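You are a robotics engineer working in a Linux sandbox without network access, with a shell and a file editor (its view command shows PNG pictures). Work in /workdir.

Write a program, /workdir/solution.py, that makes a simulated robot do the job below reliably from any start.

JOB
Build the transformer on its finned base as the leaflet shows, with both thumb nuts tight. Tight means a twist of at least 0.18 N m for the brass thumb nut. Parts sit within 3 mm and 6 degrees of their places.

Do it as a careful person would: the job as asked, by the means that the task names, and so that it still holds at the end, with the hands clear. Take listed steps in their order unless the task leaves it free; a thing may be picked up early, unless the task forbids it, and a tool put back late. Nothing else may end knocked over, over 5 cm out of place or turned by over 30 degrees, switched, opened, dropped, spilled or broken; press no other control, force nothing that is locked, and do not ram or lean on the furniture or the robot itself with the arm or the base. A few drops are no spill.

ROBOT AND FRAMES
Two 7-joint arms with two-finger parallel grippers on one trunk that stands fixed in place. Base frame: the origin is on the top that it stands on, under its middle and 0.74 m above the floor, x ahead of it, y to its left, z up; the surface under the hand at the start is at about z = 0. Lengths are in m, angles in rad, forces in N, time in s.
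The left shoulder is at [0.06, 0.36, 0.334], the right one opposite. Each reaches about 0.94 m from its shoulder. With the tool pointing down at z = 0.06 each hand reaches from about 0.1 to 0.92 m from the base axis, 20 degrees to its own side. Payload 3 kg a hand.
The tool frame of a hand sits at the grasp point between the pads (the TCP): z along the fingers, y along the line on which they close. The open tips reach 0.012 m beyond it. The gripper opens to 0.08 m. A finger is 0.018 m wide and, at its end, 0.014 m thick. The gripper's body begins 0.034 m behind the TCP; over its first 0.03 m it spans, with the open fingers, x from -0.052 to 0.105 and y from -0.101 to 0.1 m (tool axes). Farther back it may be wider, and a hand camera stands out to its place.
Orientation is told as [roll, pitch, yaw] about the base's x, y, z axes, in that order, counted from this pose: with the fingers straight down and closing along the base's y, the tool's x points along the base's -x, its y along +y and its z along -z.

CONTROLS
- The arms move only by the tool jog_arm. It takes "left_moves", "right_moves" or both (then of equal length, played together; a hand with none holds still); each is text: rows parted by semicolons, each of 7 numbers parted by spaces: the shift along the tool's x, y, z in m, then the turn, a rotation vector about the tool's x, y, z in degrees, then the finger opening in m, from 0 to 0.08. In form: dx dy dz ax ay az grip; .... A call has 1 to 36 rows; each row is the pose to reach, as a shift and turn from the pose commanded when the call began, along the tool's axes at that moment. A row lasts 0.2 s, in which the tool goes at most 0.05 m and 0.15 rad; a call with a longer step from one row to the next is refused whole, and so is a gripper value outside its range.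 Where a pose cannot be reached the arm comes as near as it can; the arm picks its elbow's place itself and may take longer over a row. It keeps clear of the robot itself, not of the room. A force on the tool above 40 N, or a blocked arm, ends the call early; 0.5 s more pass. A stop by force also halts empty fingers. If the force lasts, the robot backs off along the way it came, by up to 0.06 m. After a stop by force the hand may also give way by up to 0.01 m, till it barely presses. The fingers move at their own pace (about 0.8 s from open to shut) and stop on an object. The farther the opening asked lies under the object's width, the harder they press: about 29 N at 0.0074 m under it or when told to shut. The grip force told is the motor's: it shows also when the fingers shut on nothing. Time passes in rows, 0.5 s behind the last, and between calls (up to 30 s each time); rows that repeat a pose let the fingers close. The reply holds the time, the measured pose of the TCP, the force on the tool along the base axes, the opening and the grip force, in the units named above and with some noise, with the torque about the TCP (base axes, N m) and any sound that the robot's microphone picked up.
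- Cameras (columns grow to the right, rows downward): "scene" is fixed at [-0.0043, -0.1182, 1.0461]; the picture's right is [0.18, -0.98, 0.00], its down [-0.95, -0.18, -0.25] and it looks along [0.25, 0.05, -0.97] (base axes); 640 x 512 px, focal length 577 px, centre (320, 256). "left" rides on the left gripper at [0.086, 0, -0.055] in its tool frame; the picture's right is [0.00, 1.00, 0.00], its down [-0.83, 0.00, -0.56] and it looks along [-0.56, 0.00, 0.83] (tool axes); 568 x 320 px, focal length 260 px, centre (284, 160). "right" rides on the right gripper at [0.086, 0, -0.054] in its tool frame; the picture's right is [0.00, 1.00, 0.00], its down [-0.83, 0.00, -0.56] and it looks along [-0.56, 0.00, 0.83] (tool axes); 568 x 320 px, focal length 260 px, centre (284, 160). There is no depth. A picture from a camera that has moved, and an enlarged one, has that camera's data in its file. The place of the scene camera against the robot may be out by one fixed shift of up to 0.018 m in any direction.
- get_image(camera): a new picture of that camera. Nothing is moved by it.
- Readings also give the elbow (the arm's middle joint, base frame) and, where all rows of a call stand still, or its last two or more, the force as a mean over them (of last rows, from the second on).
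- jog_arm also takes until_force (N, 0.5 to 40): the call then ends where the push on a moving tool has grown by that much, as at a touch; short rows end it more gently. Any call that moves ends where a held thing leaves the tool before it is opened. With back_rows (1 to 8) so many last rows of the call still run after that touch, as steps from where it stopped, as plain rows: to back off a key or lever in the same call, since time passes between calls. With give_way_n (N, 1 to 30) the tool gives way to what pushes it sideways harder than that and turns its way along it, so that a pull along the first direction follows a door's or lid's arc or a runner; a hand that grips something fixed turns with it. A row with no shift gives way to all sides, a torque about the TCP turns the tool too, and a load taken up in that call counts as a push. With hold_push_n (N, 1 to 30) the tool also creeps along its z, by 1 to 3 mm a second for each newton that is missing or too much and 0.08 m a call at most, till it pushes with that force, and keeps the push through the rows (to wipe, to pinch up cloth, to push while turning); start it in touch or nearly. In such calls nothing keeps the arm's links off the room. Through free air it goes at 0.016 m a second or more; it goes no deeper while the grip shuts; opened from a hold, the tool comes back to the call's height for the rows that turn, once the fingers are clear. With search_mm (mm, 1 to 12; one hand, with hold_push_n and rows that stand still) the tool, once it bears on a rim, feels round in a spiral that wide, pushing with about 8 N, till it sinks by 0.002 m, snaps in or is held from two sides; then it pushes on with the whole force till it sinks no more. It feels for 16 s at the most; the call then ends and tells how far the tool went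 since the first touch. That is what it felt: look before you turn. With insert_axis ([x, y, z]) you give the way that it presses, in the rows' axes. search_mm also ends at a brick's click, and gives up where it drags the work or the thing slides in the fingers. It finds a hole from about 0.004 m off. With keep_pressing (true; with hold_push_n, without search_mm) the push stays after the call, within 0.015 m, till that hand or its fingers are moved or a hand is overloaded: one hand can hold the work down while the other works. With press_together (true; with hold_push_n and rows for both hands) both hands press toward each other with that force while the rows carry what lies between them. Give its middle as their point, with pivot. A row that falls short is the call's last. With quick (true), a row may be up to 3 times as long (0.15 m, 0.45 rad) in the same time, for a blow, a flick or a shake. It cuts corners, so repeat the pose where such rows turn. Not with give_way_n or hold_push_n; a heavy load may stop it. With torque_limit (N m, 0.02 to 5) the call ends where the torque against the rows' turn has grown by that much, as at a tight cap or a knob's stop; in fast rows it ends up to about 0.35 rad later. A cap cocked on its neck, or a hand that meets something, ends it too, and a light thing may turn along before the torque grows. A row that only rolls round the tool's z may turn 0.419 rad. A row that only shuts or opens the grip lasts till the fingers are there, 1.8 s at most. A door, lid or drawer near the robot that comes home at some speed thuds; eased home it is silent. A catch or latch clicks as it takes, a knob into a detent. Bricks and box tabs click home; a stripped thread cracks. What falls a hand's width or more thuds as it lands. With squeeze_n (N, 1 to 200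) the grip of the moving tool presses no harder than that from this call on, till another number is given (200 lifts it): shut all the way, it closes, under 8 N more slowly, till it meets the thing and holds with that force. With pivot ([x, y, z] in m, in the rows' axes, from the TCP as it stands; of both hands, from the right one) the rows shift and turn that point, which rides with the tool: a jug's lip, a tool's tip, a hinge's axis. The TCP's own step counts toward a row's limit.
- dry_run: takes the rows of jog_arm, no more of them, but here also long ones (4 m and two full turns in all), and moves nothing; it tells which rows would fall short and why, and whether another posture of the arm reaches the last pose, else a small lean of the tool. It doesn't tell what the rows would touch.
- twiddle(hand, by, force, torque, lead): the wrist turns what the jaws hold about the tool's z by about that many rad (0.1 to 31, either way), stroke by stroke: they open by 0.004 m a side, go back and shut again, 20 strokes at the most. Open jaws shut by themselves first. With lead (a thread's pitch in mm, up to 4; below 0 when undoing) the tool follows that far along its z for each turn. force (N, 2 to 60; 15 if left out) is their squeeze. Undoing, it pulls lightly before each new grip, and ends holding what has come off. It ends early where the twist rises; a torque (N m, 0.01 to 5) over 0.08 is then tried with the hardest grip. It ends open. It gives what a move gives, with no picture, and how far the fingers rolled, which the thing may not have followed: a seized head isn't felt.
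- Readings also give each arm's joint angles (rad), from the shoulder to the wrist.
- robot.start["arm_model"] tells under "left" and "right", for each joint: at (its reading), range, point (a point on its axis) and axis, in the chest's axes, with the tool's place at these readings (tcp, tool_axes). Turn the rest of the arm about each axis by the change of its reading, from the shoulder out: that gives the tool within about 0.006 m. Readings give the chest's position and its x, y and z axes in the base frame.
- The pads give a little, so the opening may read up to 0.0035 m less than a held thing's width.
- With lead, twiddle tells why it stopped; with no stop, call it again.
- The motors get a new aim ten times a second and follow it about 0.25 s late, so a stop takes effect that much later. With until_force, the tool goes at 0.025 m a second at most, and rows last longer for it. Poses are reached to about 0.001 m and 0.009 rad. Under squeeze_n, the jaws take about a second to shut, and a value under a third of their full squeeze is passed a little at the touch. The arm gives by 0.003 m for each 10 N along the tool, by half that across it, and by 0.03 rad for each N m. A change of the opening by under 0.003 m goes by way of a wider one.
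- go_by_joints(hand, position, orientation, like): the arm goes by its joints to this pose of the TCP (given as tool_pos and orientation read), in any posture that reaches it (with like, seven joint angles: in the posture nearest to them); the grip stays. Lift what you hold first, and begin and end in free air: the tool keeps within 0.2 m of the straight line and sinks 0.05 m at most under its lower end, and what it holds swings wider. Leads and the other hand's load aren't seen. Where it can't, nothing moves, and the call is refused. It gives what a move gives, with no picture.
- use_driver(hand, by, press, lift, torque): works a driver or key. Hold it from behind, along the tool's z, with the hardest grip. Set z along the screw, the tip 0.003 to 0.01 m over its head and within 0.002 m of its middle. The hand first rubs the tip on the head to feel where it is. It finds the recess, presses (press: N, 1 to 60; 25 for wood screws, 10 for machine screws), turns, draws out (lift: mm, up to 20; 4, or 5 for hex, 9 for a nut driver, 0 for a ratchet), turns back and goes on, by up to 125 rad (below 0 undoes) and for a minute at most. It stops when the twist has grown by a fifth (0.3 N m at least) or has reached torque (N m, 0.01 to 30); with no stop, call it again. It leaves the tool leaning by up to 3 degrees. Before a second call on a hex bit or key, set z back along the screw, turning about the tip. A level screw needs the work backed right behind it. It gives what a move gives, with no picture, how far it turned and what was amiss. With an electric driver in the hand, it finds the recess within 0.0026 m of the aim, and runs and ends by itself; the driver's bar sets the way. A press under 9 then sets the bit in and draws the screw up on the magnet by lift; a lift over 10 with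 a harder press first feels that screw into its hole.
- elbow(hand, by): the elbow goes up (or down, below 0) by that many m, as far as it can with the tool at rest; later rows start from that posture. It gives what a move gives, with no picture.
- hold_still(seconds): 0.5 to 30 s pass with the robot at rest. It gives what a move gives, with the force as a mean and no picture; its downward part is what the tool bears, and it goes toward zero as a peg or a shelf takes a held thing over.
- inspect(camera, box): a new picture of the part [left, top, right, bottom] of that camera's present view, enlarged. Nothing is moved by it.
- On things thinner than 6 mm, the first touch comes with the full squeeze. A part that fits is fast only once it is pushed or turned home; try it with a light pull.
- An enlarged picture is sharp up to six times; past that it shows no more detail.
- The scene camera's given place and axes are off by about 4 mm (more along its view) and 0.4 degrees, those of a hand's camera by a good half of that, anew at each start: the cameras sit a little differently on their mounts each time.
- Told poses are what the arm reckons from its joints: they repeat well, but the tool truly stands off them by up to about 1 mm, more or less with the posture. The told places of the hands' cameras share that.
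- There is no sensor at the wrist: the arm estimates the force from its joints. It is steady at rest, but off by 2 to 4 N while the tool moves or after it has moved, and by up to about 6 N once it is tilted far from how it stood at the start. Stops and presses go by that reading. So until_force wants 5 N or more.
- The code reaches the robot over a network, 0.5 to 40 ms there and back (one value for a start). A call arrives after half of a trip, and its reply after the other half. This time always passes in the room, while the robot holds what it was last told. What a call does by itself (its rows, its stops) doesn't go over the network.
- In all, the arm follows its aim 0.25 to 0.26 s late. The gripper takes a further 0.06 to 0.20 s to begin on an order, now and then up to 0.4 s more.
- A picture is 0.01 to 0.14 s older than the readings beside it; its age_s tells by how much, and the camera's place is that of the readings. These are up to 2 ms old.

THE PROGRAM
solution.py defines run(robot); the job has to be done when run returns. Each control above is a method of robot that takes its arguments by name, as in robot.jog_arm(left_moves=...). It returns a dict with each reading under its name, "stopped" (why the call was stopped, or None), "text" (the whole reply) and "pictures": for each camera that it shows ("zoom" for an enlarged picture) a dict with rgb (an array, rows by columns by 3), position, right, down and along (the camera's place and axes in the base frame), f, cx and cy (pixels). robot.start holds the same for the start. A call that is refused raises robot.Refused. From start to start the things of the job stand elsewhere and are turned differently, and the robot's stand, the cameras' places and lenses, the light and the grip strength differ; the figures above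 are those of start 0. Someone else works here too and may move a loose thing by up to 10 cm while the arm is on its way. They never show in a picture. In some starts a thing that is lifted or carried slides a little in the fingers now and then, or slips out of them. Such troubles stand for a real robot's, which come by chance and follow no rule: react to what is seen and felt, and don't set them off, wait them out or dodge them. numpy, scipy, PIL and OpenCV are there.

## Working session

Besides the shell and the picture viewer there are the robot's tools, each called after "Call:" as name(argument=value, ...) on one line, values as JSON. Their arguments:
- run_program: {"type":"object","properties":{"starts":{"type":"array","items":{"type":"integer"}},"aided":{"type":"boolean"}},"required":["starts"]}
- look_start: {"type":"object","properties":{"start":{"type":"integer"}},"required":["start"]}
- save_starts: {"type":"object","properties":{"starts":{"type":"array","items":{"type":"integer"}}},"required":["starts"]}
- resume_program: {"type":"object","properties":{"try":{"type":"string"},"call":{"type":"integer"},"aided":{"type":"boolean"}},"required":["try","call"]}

Start 0 reads:
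time: 0.0
left_tool_pos: [0.5215, 0.0258, 0.2537]
left_orientation: [0.0, 0.0, 0.0]
left_force: [0.0, 0.0, 0.0]
left_wrist_torque: [0.0, 0.0, 0.0]
left_gripper_width: 0.08
left_finger_force: 0.0
left_joint angles: [0.543, 0.154, 0.086, 2.087, -0.017, 0.902, 0.639]
left_elbow: [0.167, 0.287, 0.634]
right_tool_pos: [0.4268, -0.4113, 0.2523]
right_orientation: [-0.002, 0.0, 0.002]
right_force: [0.0, 0.0, 0.0]
right_wrist_torque: [0.0, 0.0, 0.0]
right_gripper_width: 0.08
right_finger_force: 0.0
right_joint angles: [-0.201, -0.436, 0.065, 2.74, 0.035, 0.836, -0.168]
right_elbow: [0.004, -0.3431, 0.655]
chest position: [0.0001, -0.0001, 0.3339]
chest axes: [[1.0, 0.0004, 0.0], [-0.0004, 1.0, 0.0], [0.0, 0.0, 1.0]]
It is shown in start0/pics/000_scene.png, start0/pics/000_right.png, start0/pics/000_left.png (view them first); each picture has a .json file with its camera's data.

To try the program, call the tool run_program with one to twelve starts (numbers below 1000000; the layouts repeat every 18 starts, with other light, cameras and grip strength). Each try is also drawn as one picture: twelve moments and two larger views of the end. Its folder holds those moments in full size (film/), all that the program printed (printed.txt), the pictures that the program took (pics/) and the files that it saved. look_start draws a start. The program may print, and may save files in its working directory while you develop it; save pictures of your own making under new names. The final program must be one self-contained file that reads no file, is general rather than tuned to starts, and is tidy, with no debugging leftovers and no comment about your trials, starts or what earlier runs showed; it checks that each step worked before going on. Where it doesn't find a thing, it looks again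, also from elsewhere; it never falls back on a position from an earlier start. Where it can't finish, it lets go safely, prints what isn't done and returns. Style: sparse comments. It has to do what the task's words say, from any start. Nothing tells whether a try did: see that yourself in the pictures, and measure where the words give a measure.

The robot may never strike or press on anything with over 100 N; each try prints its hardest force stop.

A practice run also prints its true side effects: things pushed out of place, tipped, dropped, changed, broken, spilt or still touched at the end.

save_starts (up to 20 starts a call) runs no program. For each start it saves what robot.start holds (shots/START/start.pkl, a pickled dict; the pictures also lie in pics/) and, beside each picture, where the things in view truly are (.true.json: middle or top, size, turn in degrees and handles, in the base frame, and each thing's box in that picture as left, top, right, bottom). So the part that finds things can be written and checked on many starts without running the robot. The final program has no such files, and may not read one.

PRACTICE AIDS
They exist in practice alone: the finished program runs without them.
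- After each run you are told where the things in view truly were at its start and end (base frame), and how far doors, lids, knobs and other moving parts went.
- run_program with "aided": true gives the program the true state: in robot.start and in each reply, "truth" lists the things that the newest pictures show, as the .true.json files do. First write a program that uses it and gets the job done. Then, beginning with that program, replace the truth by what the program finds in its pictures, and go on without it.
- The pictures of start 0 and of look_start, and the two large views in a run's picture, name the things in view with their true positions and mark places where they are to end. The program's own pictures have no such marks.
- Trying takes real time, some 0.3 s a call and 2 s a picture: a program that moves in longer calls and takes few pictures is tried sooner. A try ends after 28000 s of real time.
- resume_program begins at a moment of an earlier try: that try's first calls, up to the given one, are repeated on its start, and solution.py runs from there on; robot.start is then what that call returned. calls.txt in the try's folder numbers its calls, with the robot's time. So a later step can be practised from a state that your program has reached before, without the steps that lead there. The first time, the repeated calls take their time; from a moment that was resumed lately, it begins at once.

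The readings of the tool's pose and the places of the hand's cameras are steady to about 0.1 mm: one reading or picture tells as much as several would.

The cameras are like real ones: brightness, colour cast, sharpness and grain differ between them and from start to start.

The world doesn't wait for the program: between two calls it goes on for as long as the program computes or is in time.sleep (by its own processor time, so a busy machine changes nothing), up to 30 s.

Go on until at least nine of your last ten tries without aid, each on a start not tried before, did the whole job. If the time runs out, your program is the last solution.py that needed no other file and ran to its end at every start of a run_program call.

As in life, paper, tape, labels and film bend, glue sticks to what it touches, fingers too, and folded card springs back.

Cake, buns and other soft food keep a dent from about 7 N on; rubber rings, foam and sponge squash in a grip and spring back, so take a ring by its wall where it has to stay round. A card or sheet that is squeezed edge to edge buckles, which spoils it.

```bash
cd /workdir; ls -laR . | head -50; cat start0/pics/*.json; nproc; free -g; python3 -c "import cv2, numpy, scipy; print(cv2.__version__, numpy.__version__, scipy.__version__)"
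```

```text
.:
total 16
drwxr-xr-x  4 agent agent 4096 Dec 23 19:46 .
drwxr-xr-x 22 root  root  4096 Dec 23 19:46 ..
drwxr-xr-x  2 agent agent 4096 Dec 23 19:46 pics
drwxr-xr-x  3 agent agent 4096 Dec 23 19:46 start0

./pics:
total 8
drwxr-xr-x 2 agent agent 4096 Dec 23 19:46 .
drwxr-xr-x 4 agent agent 4096 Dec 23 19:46 ..

./start0:
total 12
drwxr-xr-x 3 agent agent 4096 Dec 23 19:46 .
drwxr-xr-x 4 agent agent 4096 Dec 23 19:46 ..
drwxr-xr-x 2 agent agent 4096 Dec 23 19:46 pics

./start0/pics:
total 940
drwxr-xr-x 2 agent agent   4096 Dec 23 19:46 .
drwxr-xr-x 3 agent agent   4096 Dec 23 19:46 ..
-rw-r--r-- 1 agent agent    195 Jan  1  1970 000_left.json
-rw-r--r-- 1 agent agent 286494 Jan  1  1970 000_left.png
-rw-r--r-- 1 agent agent    196 Jan  1  1970 000_right.json
-rw-r--r-- 1 agent agent 223900 Jan  1  1970 000_right.png
-rw-r--r-- 1 agent agent    198 Jan  1  1970 000_scene.json
-rw-r--r-- 1 agent agent 426675 Jan  1  1970 000_scene.png
{"position": [0.4349, 0.0263, 0.3076], "right": [0.0001, 1.0, 0.0008], "down": [0.8273, -0.0005, 0.5618], "along": [0.5618, 0.0006, -0.8273], "f": 259.8, "cx": 284.0, "cy": 160.0, "age_s": 0.056}{"position": [0.3408, -0.4109, 0.3082], "right": [-0.0015, 1.0, -0.0004], "down": [0.8267, 0.0014, 0.5626], "along": [0.5626, 0.0005, -0.8267], "f": 259.8, "cx": 284.0, "cy": 160.0, "age_s": 0.05}{"position": [-0.0043, -0.1182, 1.0461], "right": [0.1815, -0.9834, 0.0], "down": [-0.9522, -0.1758, -0.25], "along": [0.2458, 0.0454, -0.9683], "f": 577.4, "cx": 320.0, "cy": 256.0, "age_s": 0.046}2
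               total        used        free      shared  buff/cache   available
Mem:               3           0           3           0           0           3
Swap:              0           0           0
4.12.0 2.3.5 1.16.1
```

View /workdir/start0/pics/000_scene.png

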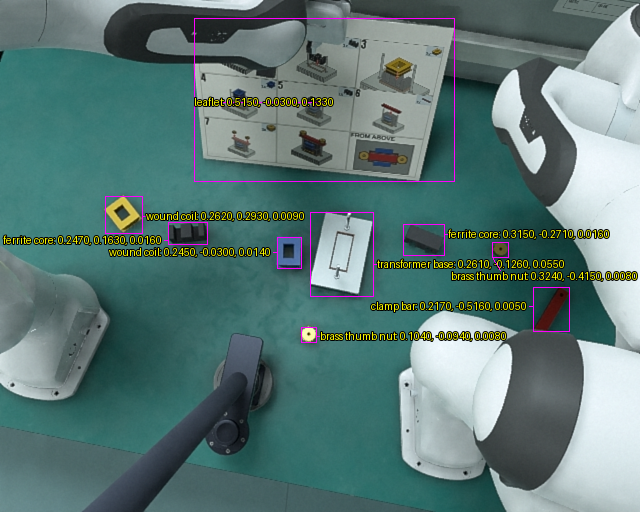

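View /workdir/start0/pics/000_left.png

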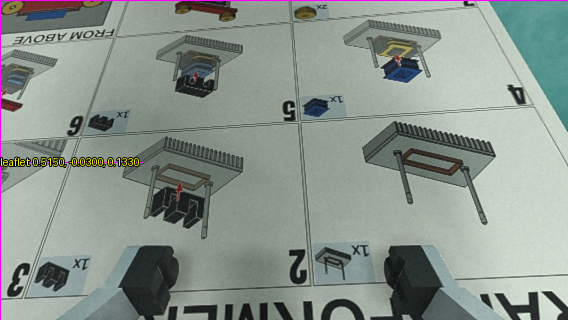

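View /workdir/start0/pics/000_right.png

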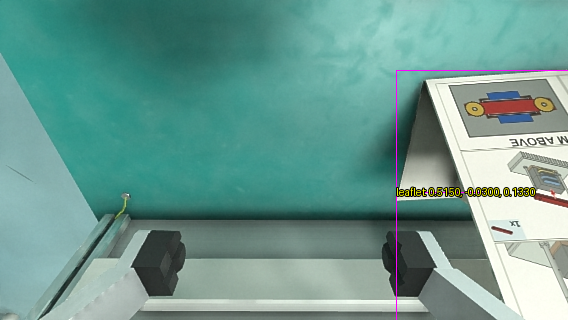

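Call:
save_starts(starts=[0,1,2,3,4,5,6,7,8,9,10,11,12,13,14,15,16,17])

```text
shots/0: start.pkl, pics/000_scene.true.json, pics/000_right.true.json, pics/000_left.true.json
shots/1: start.pkl, 
shots/2: start.pkl, 
shots/3: start.pkl, pics/000_scene.true.json, pics/000_right.true.json, pics/000_left.true.json
shots/4: start.pkl, pics/000_scene.true.json, pics/000_right.true.json, pics/000_left.true.json
shots/5: start.pkl, 
shots/6: start.pkl, pics/000_scene.true.json, pics/000_right.true.json, pics/000_left.true.json
shots/7: start.pkl, pics/000_scene.true.json, pics/000_right.true.json, pics/000_left.true.json
shots/8: start.pkl, pics/000_scene.true.json, pics/000_right.true.json, pics/000_left.true.json
shots/9: start.pkl, pics/000_scene.true.json, pics/000_right.true.json, pics/000_left.true.json
shots/10: start.pkl, pics/000_scene.true.json, pics/000_right.true.json, pics/000_left.true.json
shots/11: start.pkl, pics/000_scene.true.json, pics/000_right.true.json, pics/000_left.true.json
shots/12: start.pkl, pics/000_scene.true.json, pics/000_right.true.json, pics/000_left.true.json
shots/13: start.pkl, pics/000_scene.true.json, pics/000_right.true.json, pics/000_left.true.json
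shots/14: start.pkl, pics/000_scene.true.json, pics/000_right.true.json, pics/000_left.true.json
shots/15: start.pkl, pics/000_scene.true.json, pics/000_right.true.json, pics/000_left.true.json
shots/16: start.pkl, pics/000_scene.true.json, pics/000_right.true.json, pics/000_left.true.json
shots/17: start.pkl, 
```

Call:
look_start(start=1)

```text
time: 0.0
left_tool_pos: [0.5542, 0.0807, 0.2829]
left_orientation: [0.0, 0.0, 0.002]
left_force: [0.0, 0.0, 0.0]
left_wrist_torque: [0.0, 0.0, 0.0]
left_gripper_width: 0.0799
left_finger_force: 0.1
left_joint angles: [0.405, 0.11, 0.113, 2.063, -0.016, 0.969, 0.525]
left_elbow: [0.1632, 0.3062, 0.6389]
right_tool_pos: [0.5207, -0.3676, 0.3442]
right_orientation: [0.0, 0.0, 0.0]
right_force: [0.0, 0.0, 0.0]
right_wrist_torque: [0.0, 0.0, 0.0]
right_gripper_width: 0.0799
right_finger_force: 0.2
right_joint angles: [-0.023, -0.271, 0.005, 2.335, 0.002, 1.077, -0.017]
right_elbow: [0.055, -0.36, 0.661]
chest position: [-0.0002, -0.0, 0.334]
chest axes: [[1.0, 0.0004, 0.0], [-0.0004, 1.0, 0.0], [0.0, 0.0, 1.0]]
head pan, tilt: [-0.22, 1.169]
pictures: runs/002_start1/pics/000_scene.png, runs/002_start1/pics/000_right.png, runs/002_start1/pics/000_left.png
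```

```bash
cd /workdir; ls -R shots | head -40; ls -R runs; cat shots/0/pics/000_scene.true.json; python3 -c "
import pickle
d=pickle.load(open('shots/0/start.pkl','rb'))
for k,v in d.items():
    if k=='pictures':
        for c,p in v.items(): print(c,{a:(b.shape if a=='rgb' else b) for a,b in p.items()})
    else: print(k,':',v)
"
```

```text
shots:
0
1
10
11
12
13
14
15
16
17
2
3
4
5
6
7
8
9

shots/0:
pics
start.pkl

shots/0/pics:
000_left.json
000_left.png
000_left.true.json
000_right.json
000_right.png
000_right.true.json
000_scene.json
000_scene.png
000_scene.true.json

shots/1:
pics
start.pkl

shots/1/pics:
runs:
002_start1

runs/002_start1:
pics

runs/002_start1/pics:
000_left.json
000_left.png
000_right.json
000_right.png
000_scene.json
000_scene.png
{"time_s": 0.0, "things": [{"name": "transformer base", "centre": [0.261, -0.126, 0.055], "size": [0.14, 0.09, 0.109], "yaw": 179.0, "tilt": 0, "foot_top_z": [0.0, 0.109], "box": [310, 212, 373, 296]}, {"name": "ferrite core", "centre": [0.247, 0.163, 0.016], "size": [0.065, 0.027, 0.032], "yaw": 107.0, "tilt": 0, "foot_top_z": [0.0, 0.033], "box": [168, 222, 207, 244]}, {"name": "wound coil", "centre": [0.262, 0.293, 0.009], "size": [0.043, 0.052, 0.017], "yaw": -40.0, "tilt": 0, "foot_top_z": [0.0, 0.017], "box": [105, 196, 142, 233]}, {"name": "wound coil", "centre": [0.245, -0.03, 0.014], "size": [0.043, 0.052, 0.027], "yaw": -80.0, "tilt": 0, "foot_top_z": [0.0, 0.027], "box": [277, 237, 301, 268]}, {"name": "ferrite core", "centre": [0.315, -0.271, 0.016], "size": [0.065, 0.027, 0.032], "yaw": -103.0, "tilt": 180, "foot_top_z": [0.0, 0.033], "box": [403, 224, 444, 255]}, {"name": "clamp bar", "centre": [0.217, -0.516, 0.005], "size": [0.118, 0.02, 0.01], "yaw": 156.0, "tilt": 0, "foot_top_z": [0.0, 0.01], "box":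 [533, 287, 569, 331]}, {"name": "brass thumb nut", "centre": [0.324, -0.415, 0.008], "size": [0.026, 0.026, 0.016], "yaw": 144.0, "tilt": 0, "foot_top_z": [0.0, 0.016], "box": [492, 242, 508, 257]}, {"name": "brass thumb nut", "centre": [0.104, -0.094, 0.008], "size": [0.026, 0.026, 0.016], "yaw": 56.0, "tilt": 0, "foot_top_z": [0.0, 0.016], "box": [301, 327, 316, 342]}, {"name": "leaflet", "centre": [0.515, -0.03, 0.133], "size": [0.42, 0.193, 0.265], "yaw": -86.0, "tilt": 0, "foot_top_z": [0.0, 0.265], "box": [194, 18, 454, 181]}]}stopped : None
text : time: 0.0
left_tool_pos: [0.5215, 0.0258, 0.2537]
left_orientation: [0.0, 0.0, 0.0]
left_force: [0.0, 0.0, 0.0]
left_wrist_torque: [0.0, 0.0, 0.0]
left_gripper_width: 0.08
left_finger_force: 0.0
left_joint angles: [0.543, 0.154, 0.086, 2.087, -0.017, 0.902, 0.639]
left_elbow: [0.167, 0.287, 0.634]
right_tool_pos: [0.4268, -0.4113, 0.2523]
right_orientation: [-0.002, 0.0, 0.002]
right_force: [0.0, 0.0, 0.0]
right_wrist_torque: [0.0, 0.0, 0.0]
right_gripper_width: 0.08
right_finger_force: 0.0
right_joint angles: [-0.201, -0.436, 0.065, 2.74, 0.035, 0.836, -0.168]
right_elbow: [0.004, -0.3431, 0.655]
chest position: [0.0001, -0.0001, 0.3339]
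chest axes: [[1.0, 0.0004, 0.0], [-0.0004, 1.0, 0.0], [0.0, 0.0, 1.0]]
time : 0.0
left_tool_pos : [0.5215, 0.0258, 0.2537]
left_orientation : [0.0, 0.0, 0.0]
left_force : [0.0, 0.0, 0.0]
left_wrist_torque : [0.0, 0.0, 0.0]
left_gripper_width : 0.08
left_finger_force : 0.0
left_joint angles : [0.543, 0.154, 0.086, 2.087, -0.017, 0.902, 0.639]
left_elbow : [0.167, 0.287, 0.634]
right_tool_pos : [0.4268, -0.4113, 0.2523]
right_orientation : [-0.002, 0.0, 0.002]
right_force : [0.0, 0.0, 0.0]
right_wrist_torque : [0.0, 0.0, 0.0]
right_gripper_width : 0.08
right_finger_force : 0.0
right_joint angles : [-0.201, -0.436, 0.065, 2.74, 0.035, 0.836, -0.168]
right_elbow : [0.004, -0.3431, 0.655]
chest position : [0.0001, -0.0001, 0.3339]
chest axes : [[1.0, 0.0004, 0.0], [-0.0004, 1.0, 0.0], [0.0, 0.0, 1.0]]
scene {'position': array([-0.0043, -0.1182,  1.0461]), 'right': array([ 0.1815, -0.9834,  0.    ]), 'down': array([-0.9522, -0.1758, -0.25  ]), 'along': array([ 0.2458,  0.0454, -0.9683]), 'f': 577.4, 'cx': 320.0, 'cy': 256.0, 'age_s': 0.046, 'rgb': (512, 640, 3)}
right {'position': array([ 0.3408, -0.4109,  0.3082]), 'right': array([-1.5e-03,  1.0e+00, -4.0e-04]), 'down': array([0.8267, 0.0014, 0.5626]), 'along': array([ 5.626e-01,  5.000e-04, -8.267e-01]), 'f': 259.8, 'cx': 284.0, 'cy': 160.0, 'age_s': 0.05, 'rgb': (320, 568, 3)}
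left {'position': array([0.4349, 0.0263, 0.3076]), 'right': array([1.e-04, 1.e+00, 8.e-04]), 'down': array([ 8.273e-01, -5.000e-04,  5.618e-01]), 'along': array([ 5.618e-01,  6.000e-04, -8.273e-01]), 'f': 259.8, 'cx': 284.0, 'cy': 160.0, 'age_s': 0.056, 'rgb': (320, 568, 3)}
arm_model : {'left': {'at': [0.54332, 0.15289, 0.08604, 2.08672, -0.01658, 0.90286, 0.63862], 'range': [[-2.86234, 2.86234], [-1.72788, 1.72788], [-2.86234, 2.86234], [0.10472, 3.03687], [-2.86234, 2.86234], [-0.57596, 3.12414], [-3.64774, 2.07694]], 'point': [[0.06, 0.36, 0.0], [0.06, 0.36, 0.0], [0.1012, 0.3351, 0.3124], [0.1671, 0.2871, 0.2998], [0.4509, 0.078, 0.1267], [0.4509, 0.078, 0.1267], [0.5216, 0.0256, 0.0197]], 'axis': [[0.0, 0.0, -1.0], [0.517, 0.856, 0.0], [-0.1303, 0.0787, -0.9883], [0.5877, 0.809, -0.0131], [-0.6303, 0.4679, 0.6195], [0.5961, 0.8029, 0.0], [0.0001, -0.0001, 1.0]], 'slides': [False, False, False, False, False, False, False], 'tcp': [0.5216, 0.0256, -0.0803], 'tool_axes': [[-1.0, -0.0001, 0.0001], [-0.0001, 1.0, 0.0001], [-0.0001, 0.0001, -1.0]]}, 'right': {'at': [-0.20089, -0.43563, 0.06423, 2.74017, 0.03526, 0.83566, -0.16808], 'range': [[-2.86234, 2.86234], [-1.72788, 1.72788], [-2.86234, 2.86234], [0.10472, 3.03687], [-2.86234, 2.86234], [-0.57596, 3.12414], [-3.64774, 2.07694]], 'point': [[0.06, -0.36, 0.0], [0.06, -0.36, 0.0], [-0.0707, -0.3334, 0.2865], [0.0035, -0.3431, 0.3213], [0.3396, -0.3967, 0.1252], [0.3396, -0.3967, 0.1252], [0.4265, -0.4114, 0.0183]], 'axis': [[0.0, 0.0, 1.0], [0.1996, 0.9799, 0.0], [-0.4136, 0.0842, 0.9066], [0.1421, 0.9895, -0.0271], [0.7321, -0.1235, -0.6699], [0.1655, 0.9862, -0.001], [0.0009, -0.0011, -1.0]], 'slides': [False, False, False, False, False, False, False], 'tcp': [0.4266, -0.4115, -0.0817], 'tool_axes': [[-1.0, -0.0019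, -0.0008], [-0.0019, 1.0, -0.0011], [0.0009, -0.0011, -1.0]]}}
```

View /workdir/runs/002_start1/pics/000_scene.png

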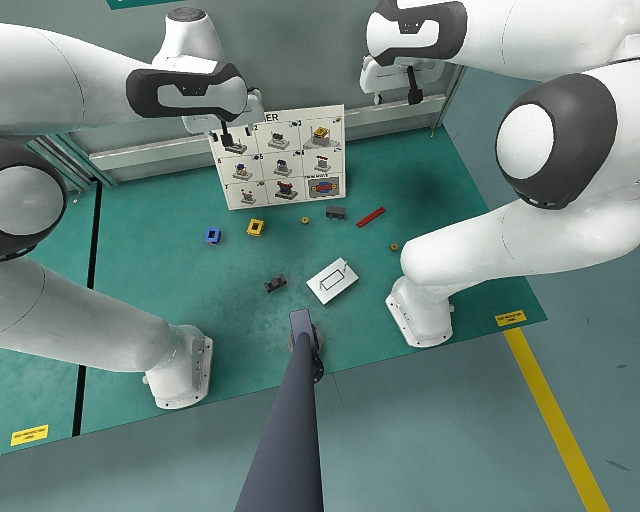

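```bash
cd /workdir; mkdir -p my; python3 -c "
import pickle, numpy as np, cv2, json, os
ims=[]
for s in range(18):
    d=pickle.load(open(f'shots/{s}/start.pkl','rb'))
    p=d['pictures']['scene']
    print(s,p['rgb'].shape,np.round(p['position'],3),p['f'],np.round(p['along'],2), {k:(v['f'],v['rgb'].shape) for k,v in d['pictures'].items() if k!='scene'}, [k for k in d if 'head' in k])
    print('    ',d['left_tool_pos'],d['right_tool_pos'],d['chest position'],d['arm_model']['left']['point'][0])
    im=cv2.resize(p['rgb'],(640,512))[:,:,::-1].copy()
    cv2.putText(im,str(s),(10,30),0,1,(0,0,255),2)
    ims.append(im)
for k in range(3):
    cv2.imwrite(f'my/ov{k}.png',np.vstack([np.hstack(ims[k*6:k*6+3]),np.hstack(ims[k*6+3:k*6+6])]))
"
```

```text
0 (512, 640, 3) [-0.004 -0.118  1.046] 577.4 [ 0.25  0.05 -0.97] {'right': (259.8, (320, 568, 3)), 'left': (259.8, (320, 568, 3))} []
     [0.5215, 0.0258, 0.2537] [0.4268, -0.4113, 0.2523] [0.0001, -0.0001, 0.3339] [0.06, 0.36, 0.0]
1 (512, 640, 3) [-0.096 -0.014  0.871] 283.6 [ 0.38 -0.08 -0.92] {'right': (259.8, (320, 568, 3)), 'left': (259.8, (320, 568, 3))} ['head pan, tilt']
     [0.5542, 0.0807, 0.2829] [0.5207, -0.3676, 0.3442] [-0.0002, -0.0, 0.334] [0.06, 0.36, 0.0]
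2 (512, 640, 3) [0.122 0.846 0.319] 703.4 [ 0.36 -0.91 -0.22] {'right': (259.8, (320, 568, 3)), 'left': (259.8, (320, 568, 3))} []
     [0.5312, 0.3114, 0.2845] [0.5564, -0.1254, 0.3374] [0.0001, -0.0001, 0.3342] [0.06, 0.36, 0.0]
3 (512, 640, 3) [-0.021  0.099  0.995] 541.4 [ 0.18 -0.06 -0.98] {'right': (259.8, (320, 568, 3)), 'left': (259.8, (320, 568, 3))} []
     [0.4745, 0.2715, 0.3017] [0.4737, -0.1057, 0.2625] [0.0, -0.0, 0.334] [0.06, 0.36, 0.0]
4 (512, 640, 3) [ 0.073 -0.111  1.063] 658.7 [ 0.17  0.03 -0.98] {'right': (259.8, (320, 568, 3)), 'left': (259.8, (320, 568, 3))} []
     [0.6046, 0.0015, 0.2922] [0.4339, -0.5176, 0.3505] [0.0001, -0.0, 0.334] [0.06, 0.36, 0.0]
5 (512, 640, 3) [-0.038 -0.03   1.04 ] 646.2 [ 0.29 -0.03 -0.96] {'right': (259.8, (320, 568, 3)), 'left': (259.8, (320, 568, 3))} []
     [0.5544, 0.1466, 0.2968] [0.4493, -0.2593, 0.3067] [0.0002, 0.0, 0.3342] [0.06, 0.36, 0.0]
6 (512, 640, 3) [-0.079  0.165  1.017] 502.0 [ 0.36 -0.1  -0.93] {'right': (259.8, (320, 568, 3)), 'left': (259.8, (320, 568, 3))} []
     [0.614, 0.3313, 0.2585] [0.5441, -0.1331, 0.3133] [0.0, -0.0, 0.3339] [0.06, 0.36, 0.0]
7 (512, 640, 3) [-0.059  0.129  1.044] 540.3 [ 0.27 -0.14 -0.95] {'right': (259.8, (320, 568, 3)), 'left': (259.8, (320, 568, 3))} []
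     [0.4815, 0.2857, 0.2821] [0.4547, -0.1689, 0.3164] [0.0, -0.0001, 0.334] [0.06, 0.36, 0.0]
8 (512, 640, 3) [0.056 0.114 0.986] 646.9 [ 0.24  0.   -0.97] {'right': (259.8, (320, 568, 3)), 'left': (259.8, (320, 568, 3))} []
     [0.4423, 0.4257, 0.3543] [0.6324, -0.0497, 0.3263] [-0.0001, -0.0001, 0.3339] [0.06, 0.36, 0.0]
9 (512, 640, 3) [0.208 0.857 0.44 ] 682.9 [ 0.16 -0.92 -0.37] {'right': (259.8, (320, 568, 3)), 'left': (259.8, (320, 568, 3))} []
     [0.5653, 0.1528, 0.2913] [0.5293, -0.2812, 0.2681] [-0.0002, 0.0001, 0.3341] [0.06, 0.36, 0.0]
10 (512, 640, 3) [-0.039 -0.075  1.028] 699.1 [ 0.28  0.03 -0.96] {'right': (259.8, (320, 568, 3)), 'left': (259.8, (320, 568, 3))} []
     [0.4839, 0.0327, 0.2977] [0.4263, -0.304, 0.2913] [-0.0001, -0.0, 0.3338] [0.06, 0.36, 0.0]
11 (512, 640, 3) [0.052 0.211 0.971] 486.2 [ 0.25 -0.29 -0.92] {'right': (259.8, (320, 568, 3)), 'left': (259.8, (320, 568, 3))} []
     [0.5674, 0.211, 0.3493] [0.5896, -0.2896, 0.2555] [0.0002, -0.0001, 0.3341] [0.06, 0.36, 0.0]
12 (512, 640, 3) [ 0.072 -0.733  0.507] 630.8 [ 0.43  0.78 -0.46] {'right': (259.8, (320, 568, 3)), 'left': (259.8, (320, 568, 3))} []
     [0.5199, 0.1426, 0.3517] [0.5127, -0.3178, 0.2669] [0.0, 0.0002, 0.334] [0.06, 0.36, 0.0]
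13 (512, 640, 3) [ 0.03  -0.052  1.06 ] 569.1 [ 0.19  0.06 -0.98] {'right': (259.8, (320, 568, 3)), 'left': (259.8, (320, 568, 3))} []
     [0.6023, 0.2717, 0.2912] [0.6634, -0.2095, 0.3507] [0.0, -0.0002, 0.3339] [0.06, 0.36, 0.0]
14 (512, 640, 3) [0.066 0.863 0.361] 703.4 [ 0.36 -0.9  -0.25] {'right': (259.8, (320, 568, 3)), 'left': (259.8, (320, 568, 3))} []
     [0.5068, 0.2318, 0.2458] [0.4761, -0.2429, 0.3264] [-0.0, 0.0, 0.334] [0.06, 0.36, 0.0]
15 (512, 640, 3) [-0.015 -0.107  1.003] 578.9 [ 0.32  0.11 -0.94] {'right': (259.8, (320, 568, 3)), 'left': (259.8, (320, 568, 3))} []
     [0.5577, 0.2265, 0.2503] [0.6319, -0.2939, 0.282] [-0.0, -0.0001, 0.3339] [0.06, 0.36, 0.0]
16 (512, 640, 3) [0.101 0.19  1.032] 477.1 [ 0.18 -0.13 -0.97] {'right': (259.8, (320, 568, 3)), 'left': (259.8, (320, 568, 3))} []
     [0.5729, 0.3202, 0.3119] [0.4822, -0.1774, 0.3143] [-0.0004, 0.0, 0.3339] [0.06, 0.36, 0.0]
17 (512, 640, 3) [ 0.272 -0.759  0.476] 620.8 [ 0.18  0.88 -0.45] {'right': (259.8, (320, 568, 3)), 'left': (259.8, (320, 568, 3))} []
     [0.6159, 0.2796, 0.2899] [0.6019, -0.1764, 0.3109] [0.0001, 0.0002, 0.3339] [0.06, 0.36, 0.0]
```

View /workdir/my/ov0.png

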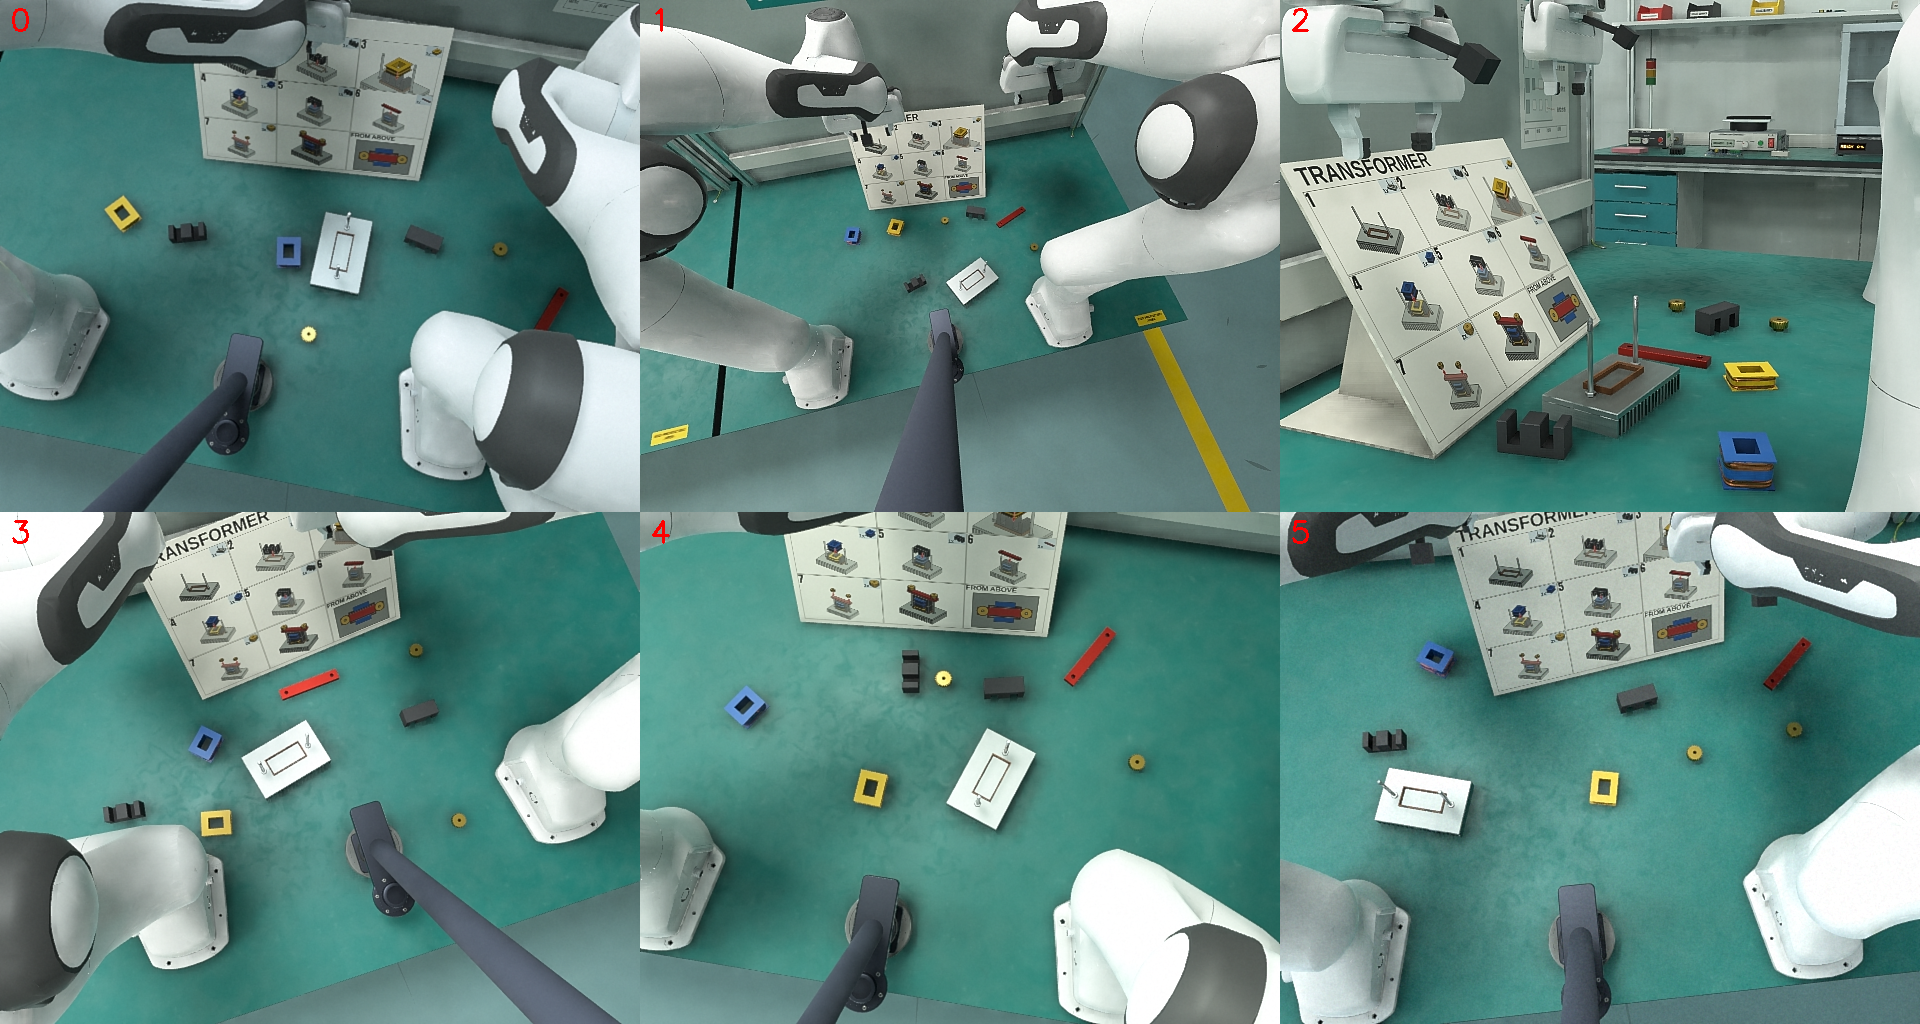

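View /workdir/my/ov1.png

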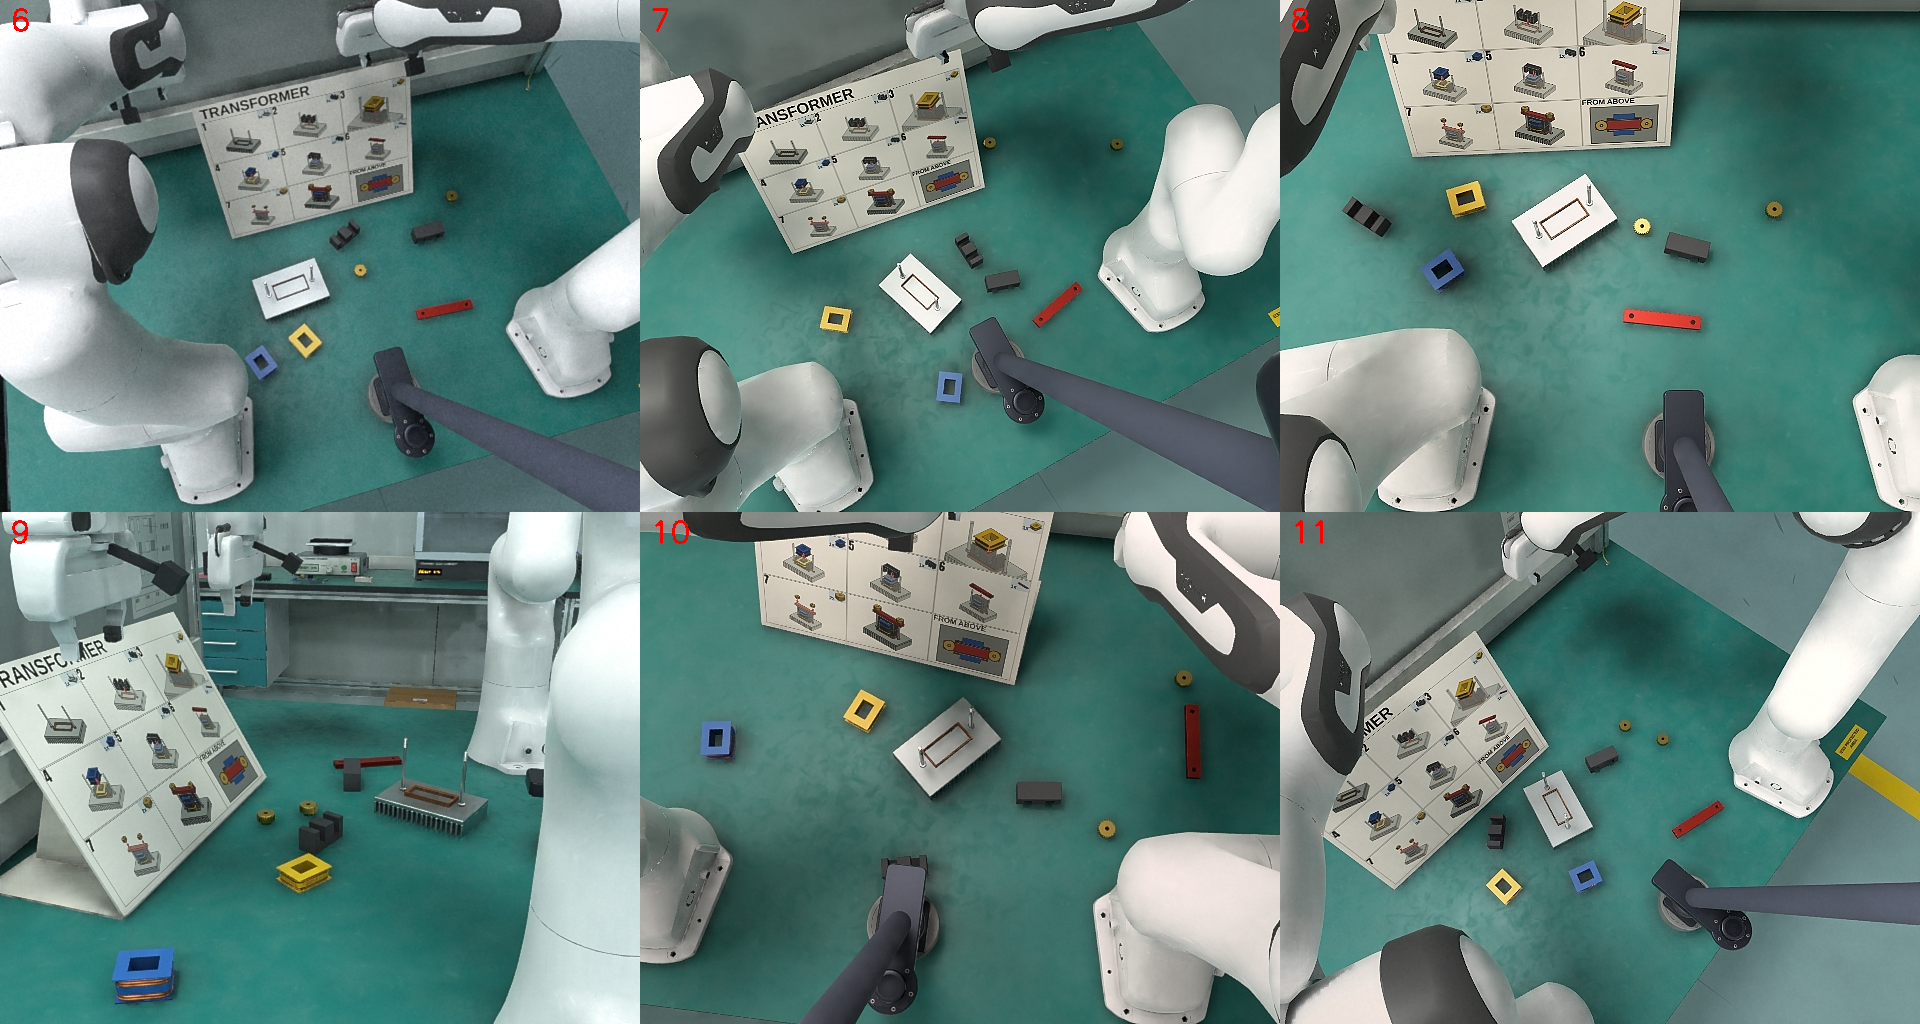

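View /workdir/my/ov2.png

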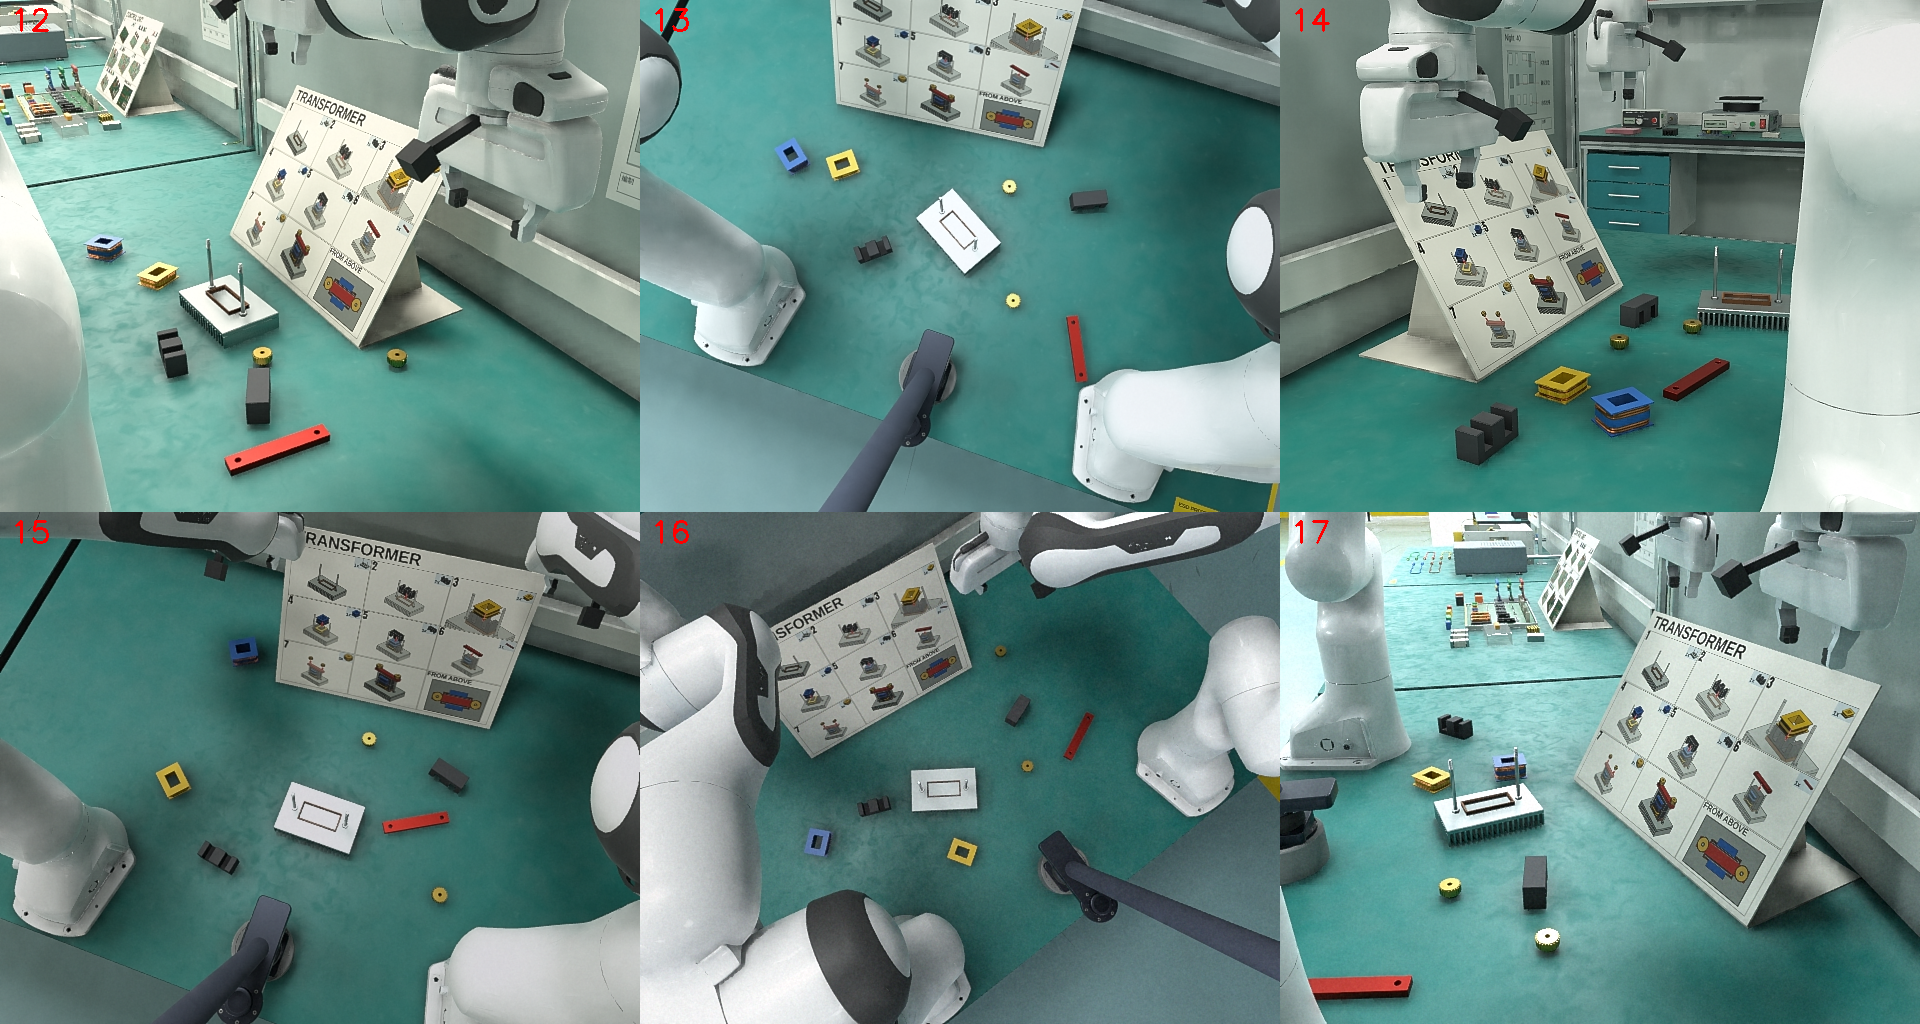

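```bash
cd /workdir; python3 -c "
import json,os
for s in range(18):
    f=f'shots/{s}/pics/000_scene.true.json'
    if not os.path.exists(f): print(s,'none', os.listdir(f'shots/{s}/pics')); continue
    t=json.load(open(f))['things']
    print(s,' | '.join('%s %.3f %.3f %d'%(x['name'].split()[-1]+('D' if x['tilt'] else '')+(('Y' if x['size'][2]<.02 else 'B') if 'coil' in x['name'] else ''),x['centre'][0],x['centre'][1],x['yaw']) for x in t))
    ss={(x['name'],tuple(x['size'])) for x in t}
    if s==0: s0=ss
    if ss-s0: print('   ',ss-s0)
"
```

```text
0 base 0.261 -0.126 179 | core 0.247 0.163 107 | coilY 0.262 0.293 -40 | coilB 0.245 -0.030 -80 | coreD 0.315 -0.271 -103 | bar 0.217 -0.516 156 | nut 0.324 -0.415 144 | nut 0.104 -0.094 56 | leaflet 0.515 -0.030 -86
1 none ['000_scene.png', '000_left.json', '000_left.png', '000_scene.json', '000_right.png', '000_right.json']
2 none ['000_scene.png', '000_left.json', '000_left.png', '000_scene.json', '000_right.png', '000_right.json']
3 base 0.205 0.100 104 | core 0.200 0.409 -96 | coilY 0.131 0.256 167 | coilB 0.278 0.235 46 | coreD 0.215 -0.165 -88 | bar 0.336 0.015 -86 | nut 0.338 -0.203 -174 | nut 0.003 -0.167 66 | leaflet 0.487 0.021 -84
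4 base 0.254 -0.136 161 | core 0.412 0.022 9 | coilY 0.210 0.054 -94 | coilB 0.311 0.280 -123 | coreD 0.408 -0.134 -78 | bar 0.488 -0.270 -31 | nut 0.318 -0.366 -19 | nut 0.409 -0.034 -120 | leaflet 0.589 0.024 -85
5 none ['000_scene.png', '000_left.json', '000_left.png', '000_scene.json', '000_right.png', '000_right.json']
6 base 0.259 0.139 -84 | core 0.349 -0.004 116 | coilY 0.148 0.137 117 | coilB 0.126 0.231 -68 | coreD 0.307 -0.179 -90 | bar 0.137 -0.158 87 | nut 0.262 -0.013 81 | nut 0.379 -0.263 130 | leaflet 0.508 0.027 -89
7 base 0.192 0.068 -160 | core 0.227 -0.058 4 | coilY 0.222 0.236 144 | coilB 0.006 0.099 -123 | coreD 0.141 -0.087 -106 | bar 0.051 -0.164 103 | nut 0.425 -0.212 -67 | nut 0.297 -0.455 -110 | leaflet 0.460 0.043 -97
8 base 0.336 0.168 125 | core 0.342 0.478 -122 | coilY 0.375 0.326 18 | coilB 0.256 0.353 36 | coreD 0.294 -0.023 -105 | bar 0.184 0.017 84 | nut 0.358 -0.163 101 | nut 0.329 0.046 159 | leaflet 0.555 0.213 -87
9 base 0.192 -0.089 155 | core 0.336 0.029 64 | coilY 0.341 0.124 -38 | coilB 0.452 0.344 -74 | coreD 0.320 -0.180 -82 | bar 0.303 -0.266 -159 | nut 0.423 -0.016 -18 | nut 0.369 -0.056 134 | leaflet 0.584 0.025 -98
10 base 0.270 -0.027 -43 | core 0.081 0.011 -78 | coilY 0.315 0.108 67 | coilB 0.240 0.322 -81 | coreD 0.215 -0.171 -83 | bar 0.328 -0.400 3 | nut 0.428 -0.380 173 | nut 0.174 -0.276 10 | leaflet 0.512 0.077 -98
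11 base 0.310 0.020 159 | core 0.370 0.136 -51 | coilY 0.283 0.203 89 | coilB 0.175 0.086 -25 | coreD 0.314 -0.122 -112 | bar 0.080 -0.154 -107 | nut 0.245 -0.246 131 | nut 0.329 -0.219 22 | leaflet 0.528 0.132 -92
12 base 0.358 0.022 97 | core 0.252 -0.048 -97 | coilY 0.299 0.179 -58 | coilB 0.244 0.315 -139 | coreD 0.315 -0.182 -116 | bar 0.303 -0.262 -3 | nut 0.509 -0.195 -13 | nut 0.356 -0.105 -29 | leaflet 0.568 0.071 -87
13 base 0.269 0.035 -121 | core 0.185 0.174 130 | coilY 0.325 0.291 -141 | coilB 0.309 0.388 -39 | coreD 0.406 -0.179 -65 | bar 0.133 -0.238 -155 | nut 0.178 -0.102 -78 | nut 0.385 -0.029 -81 | leaflet 0.561 0.153 -84
14 base 0.234 -0.138 11 | core 0.402 0.334 -97 | coilY 0.385 0.192 169 | coilB 0.294 0.238 -39 | coreD 0.379 -0.067 -103 | bar 0.244 0.111 72 | nut 0.369 0.044 -1 | nut 0.293 -0.047 -169 | leaflet 0.569 -0.007 -94
15 base 0.240 -0.013 -91 | core 0.116 0.129 -100 | coilY 0.220 0.263 139 | coilB 0.511 0.241 30 | coreD 0.393 -0.208 -108 | bar 0.292 -0.177 119 | nut 0.415 -0.049 51 | nut 0.181 -0.249 -90 | leaflet 0.590 -0.040 -85
16 base 0.283 0.102 -123 | core 0.342 0.244 -111 | coilY 0.153 0.148 -56 | coilB 0.348 0.383 44 | coreD 0.332 -0.138 -68 | bar 0.206 -0.216 115 | nut 0.473 -0.197 -16 | nut 0.218 -0.078 -49 | leaflet 0.595 0.081 -95
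17 none ['000_scene.png', '000_left.json', '000_left.png', '000_scene.json', '000_right.png', '000_right.json']
```

```bash
cd /workdir; cat > solution.py <<'E'
import numpy as np
def run(robot):
    print([m for m in dir(robot) if not m.startswith('_')])
    r = robot.inspect(camera='scene', box=[190, 20, 450, 190])
    print(r['text']); print({k:v for k,v in r['pictures']['zoom'].items() if k!='rgb'}, r['pictures']['zoom']['rgb'].shape)
    r = robot.get_image(camera='left')
    print(r['text'], r.keys())
    r = robot.jog_arm(left_moves='0 0 -0.04 0 0 0 0.08; 0 0 -0.08 0 0 0 0.08;0 0.04 -0.08 0 0 0 0.08')
    print(r['text'], r.keys(), r['pictures'].keys())
    r = robot.inspect(camera='left', box=[200, 100, 342, 180])
    print(r['text']); print({k:v for k,v in r['pictures']['zoom'].items() if k!='rgb'}, r['pictures']['zoom']['rgb'].shape)
    r = robot.dry_run(left_moves='0.3 0 0 0 0 90 0.08')
    print(r)
E
```

```text
(no output)
```

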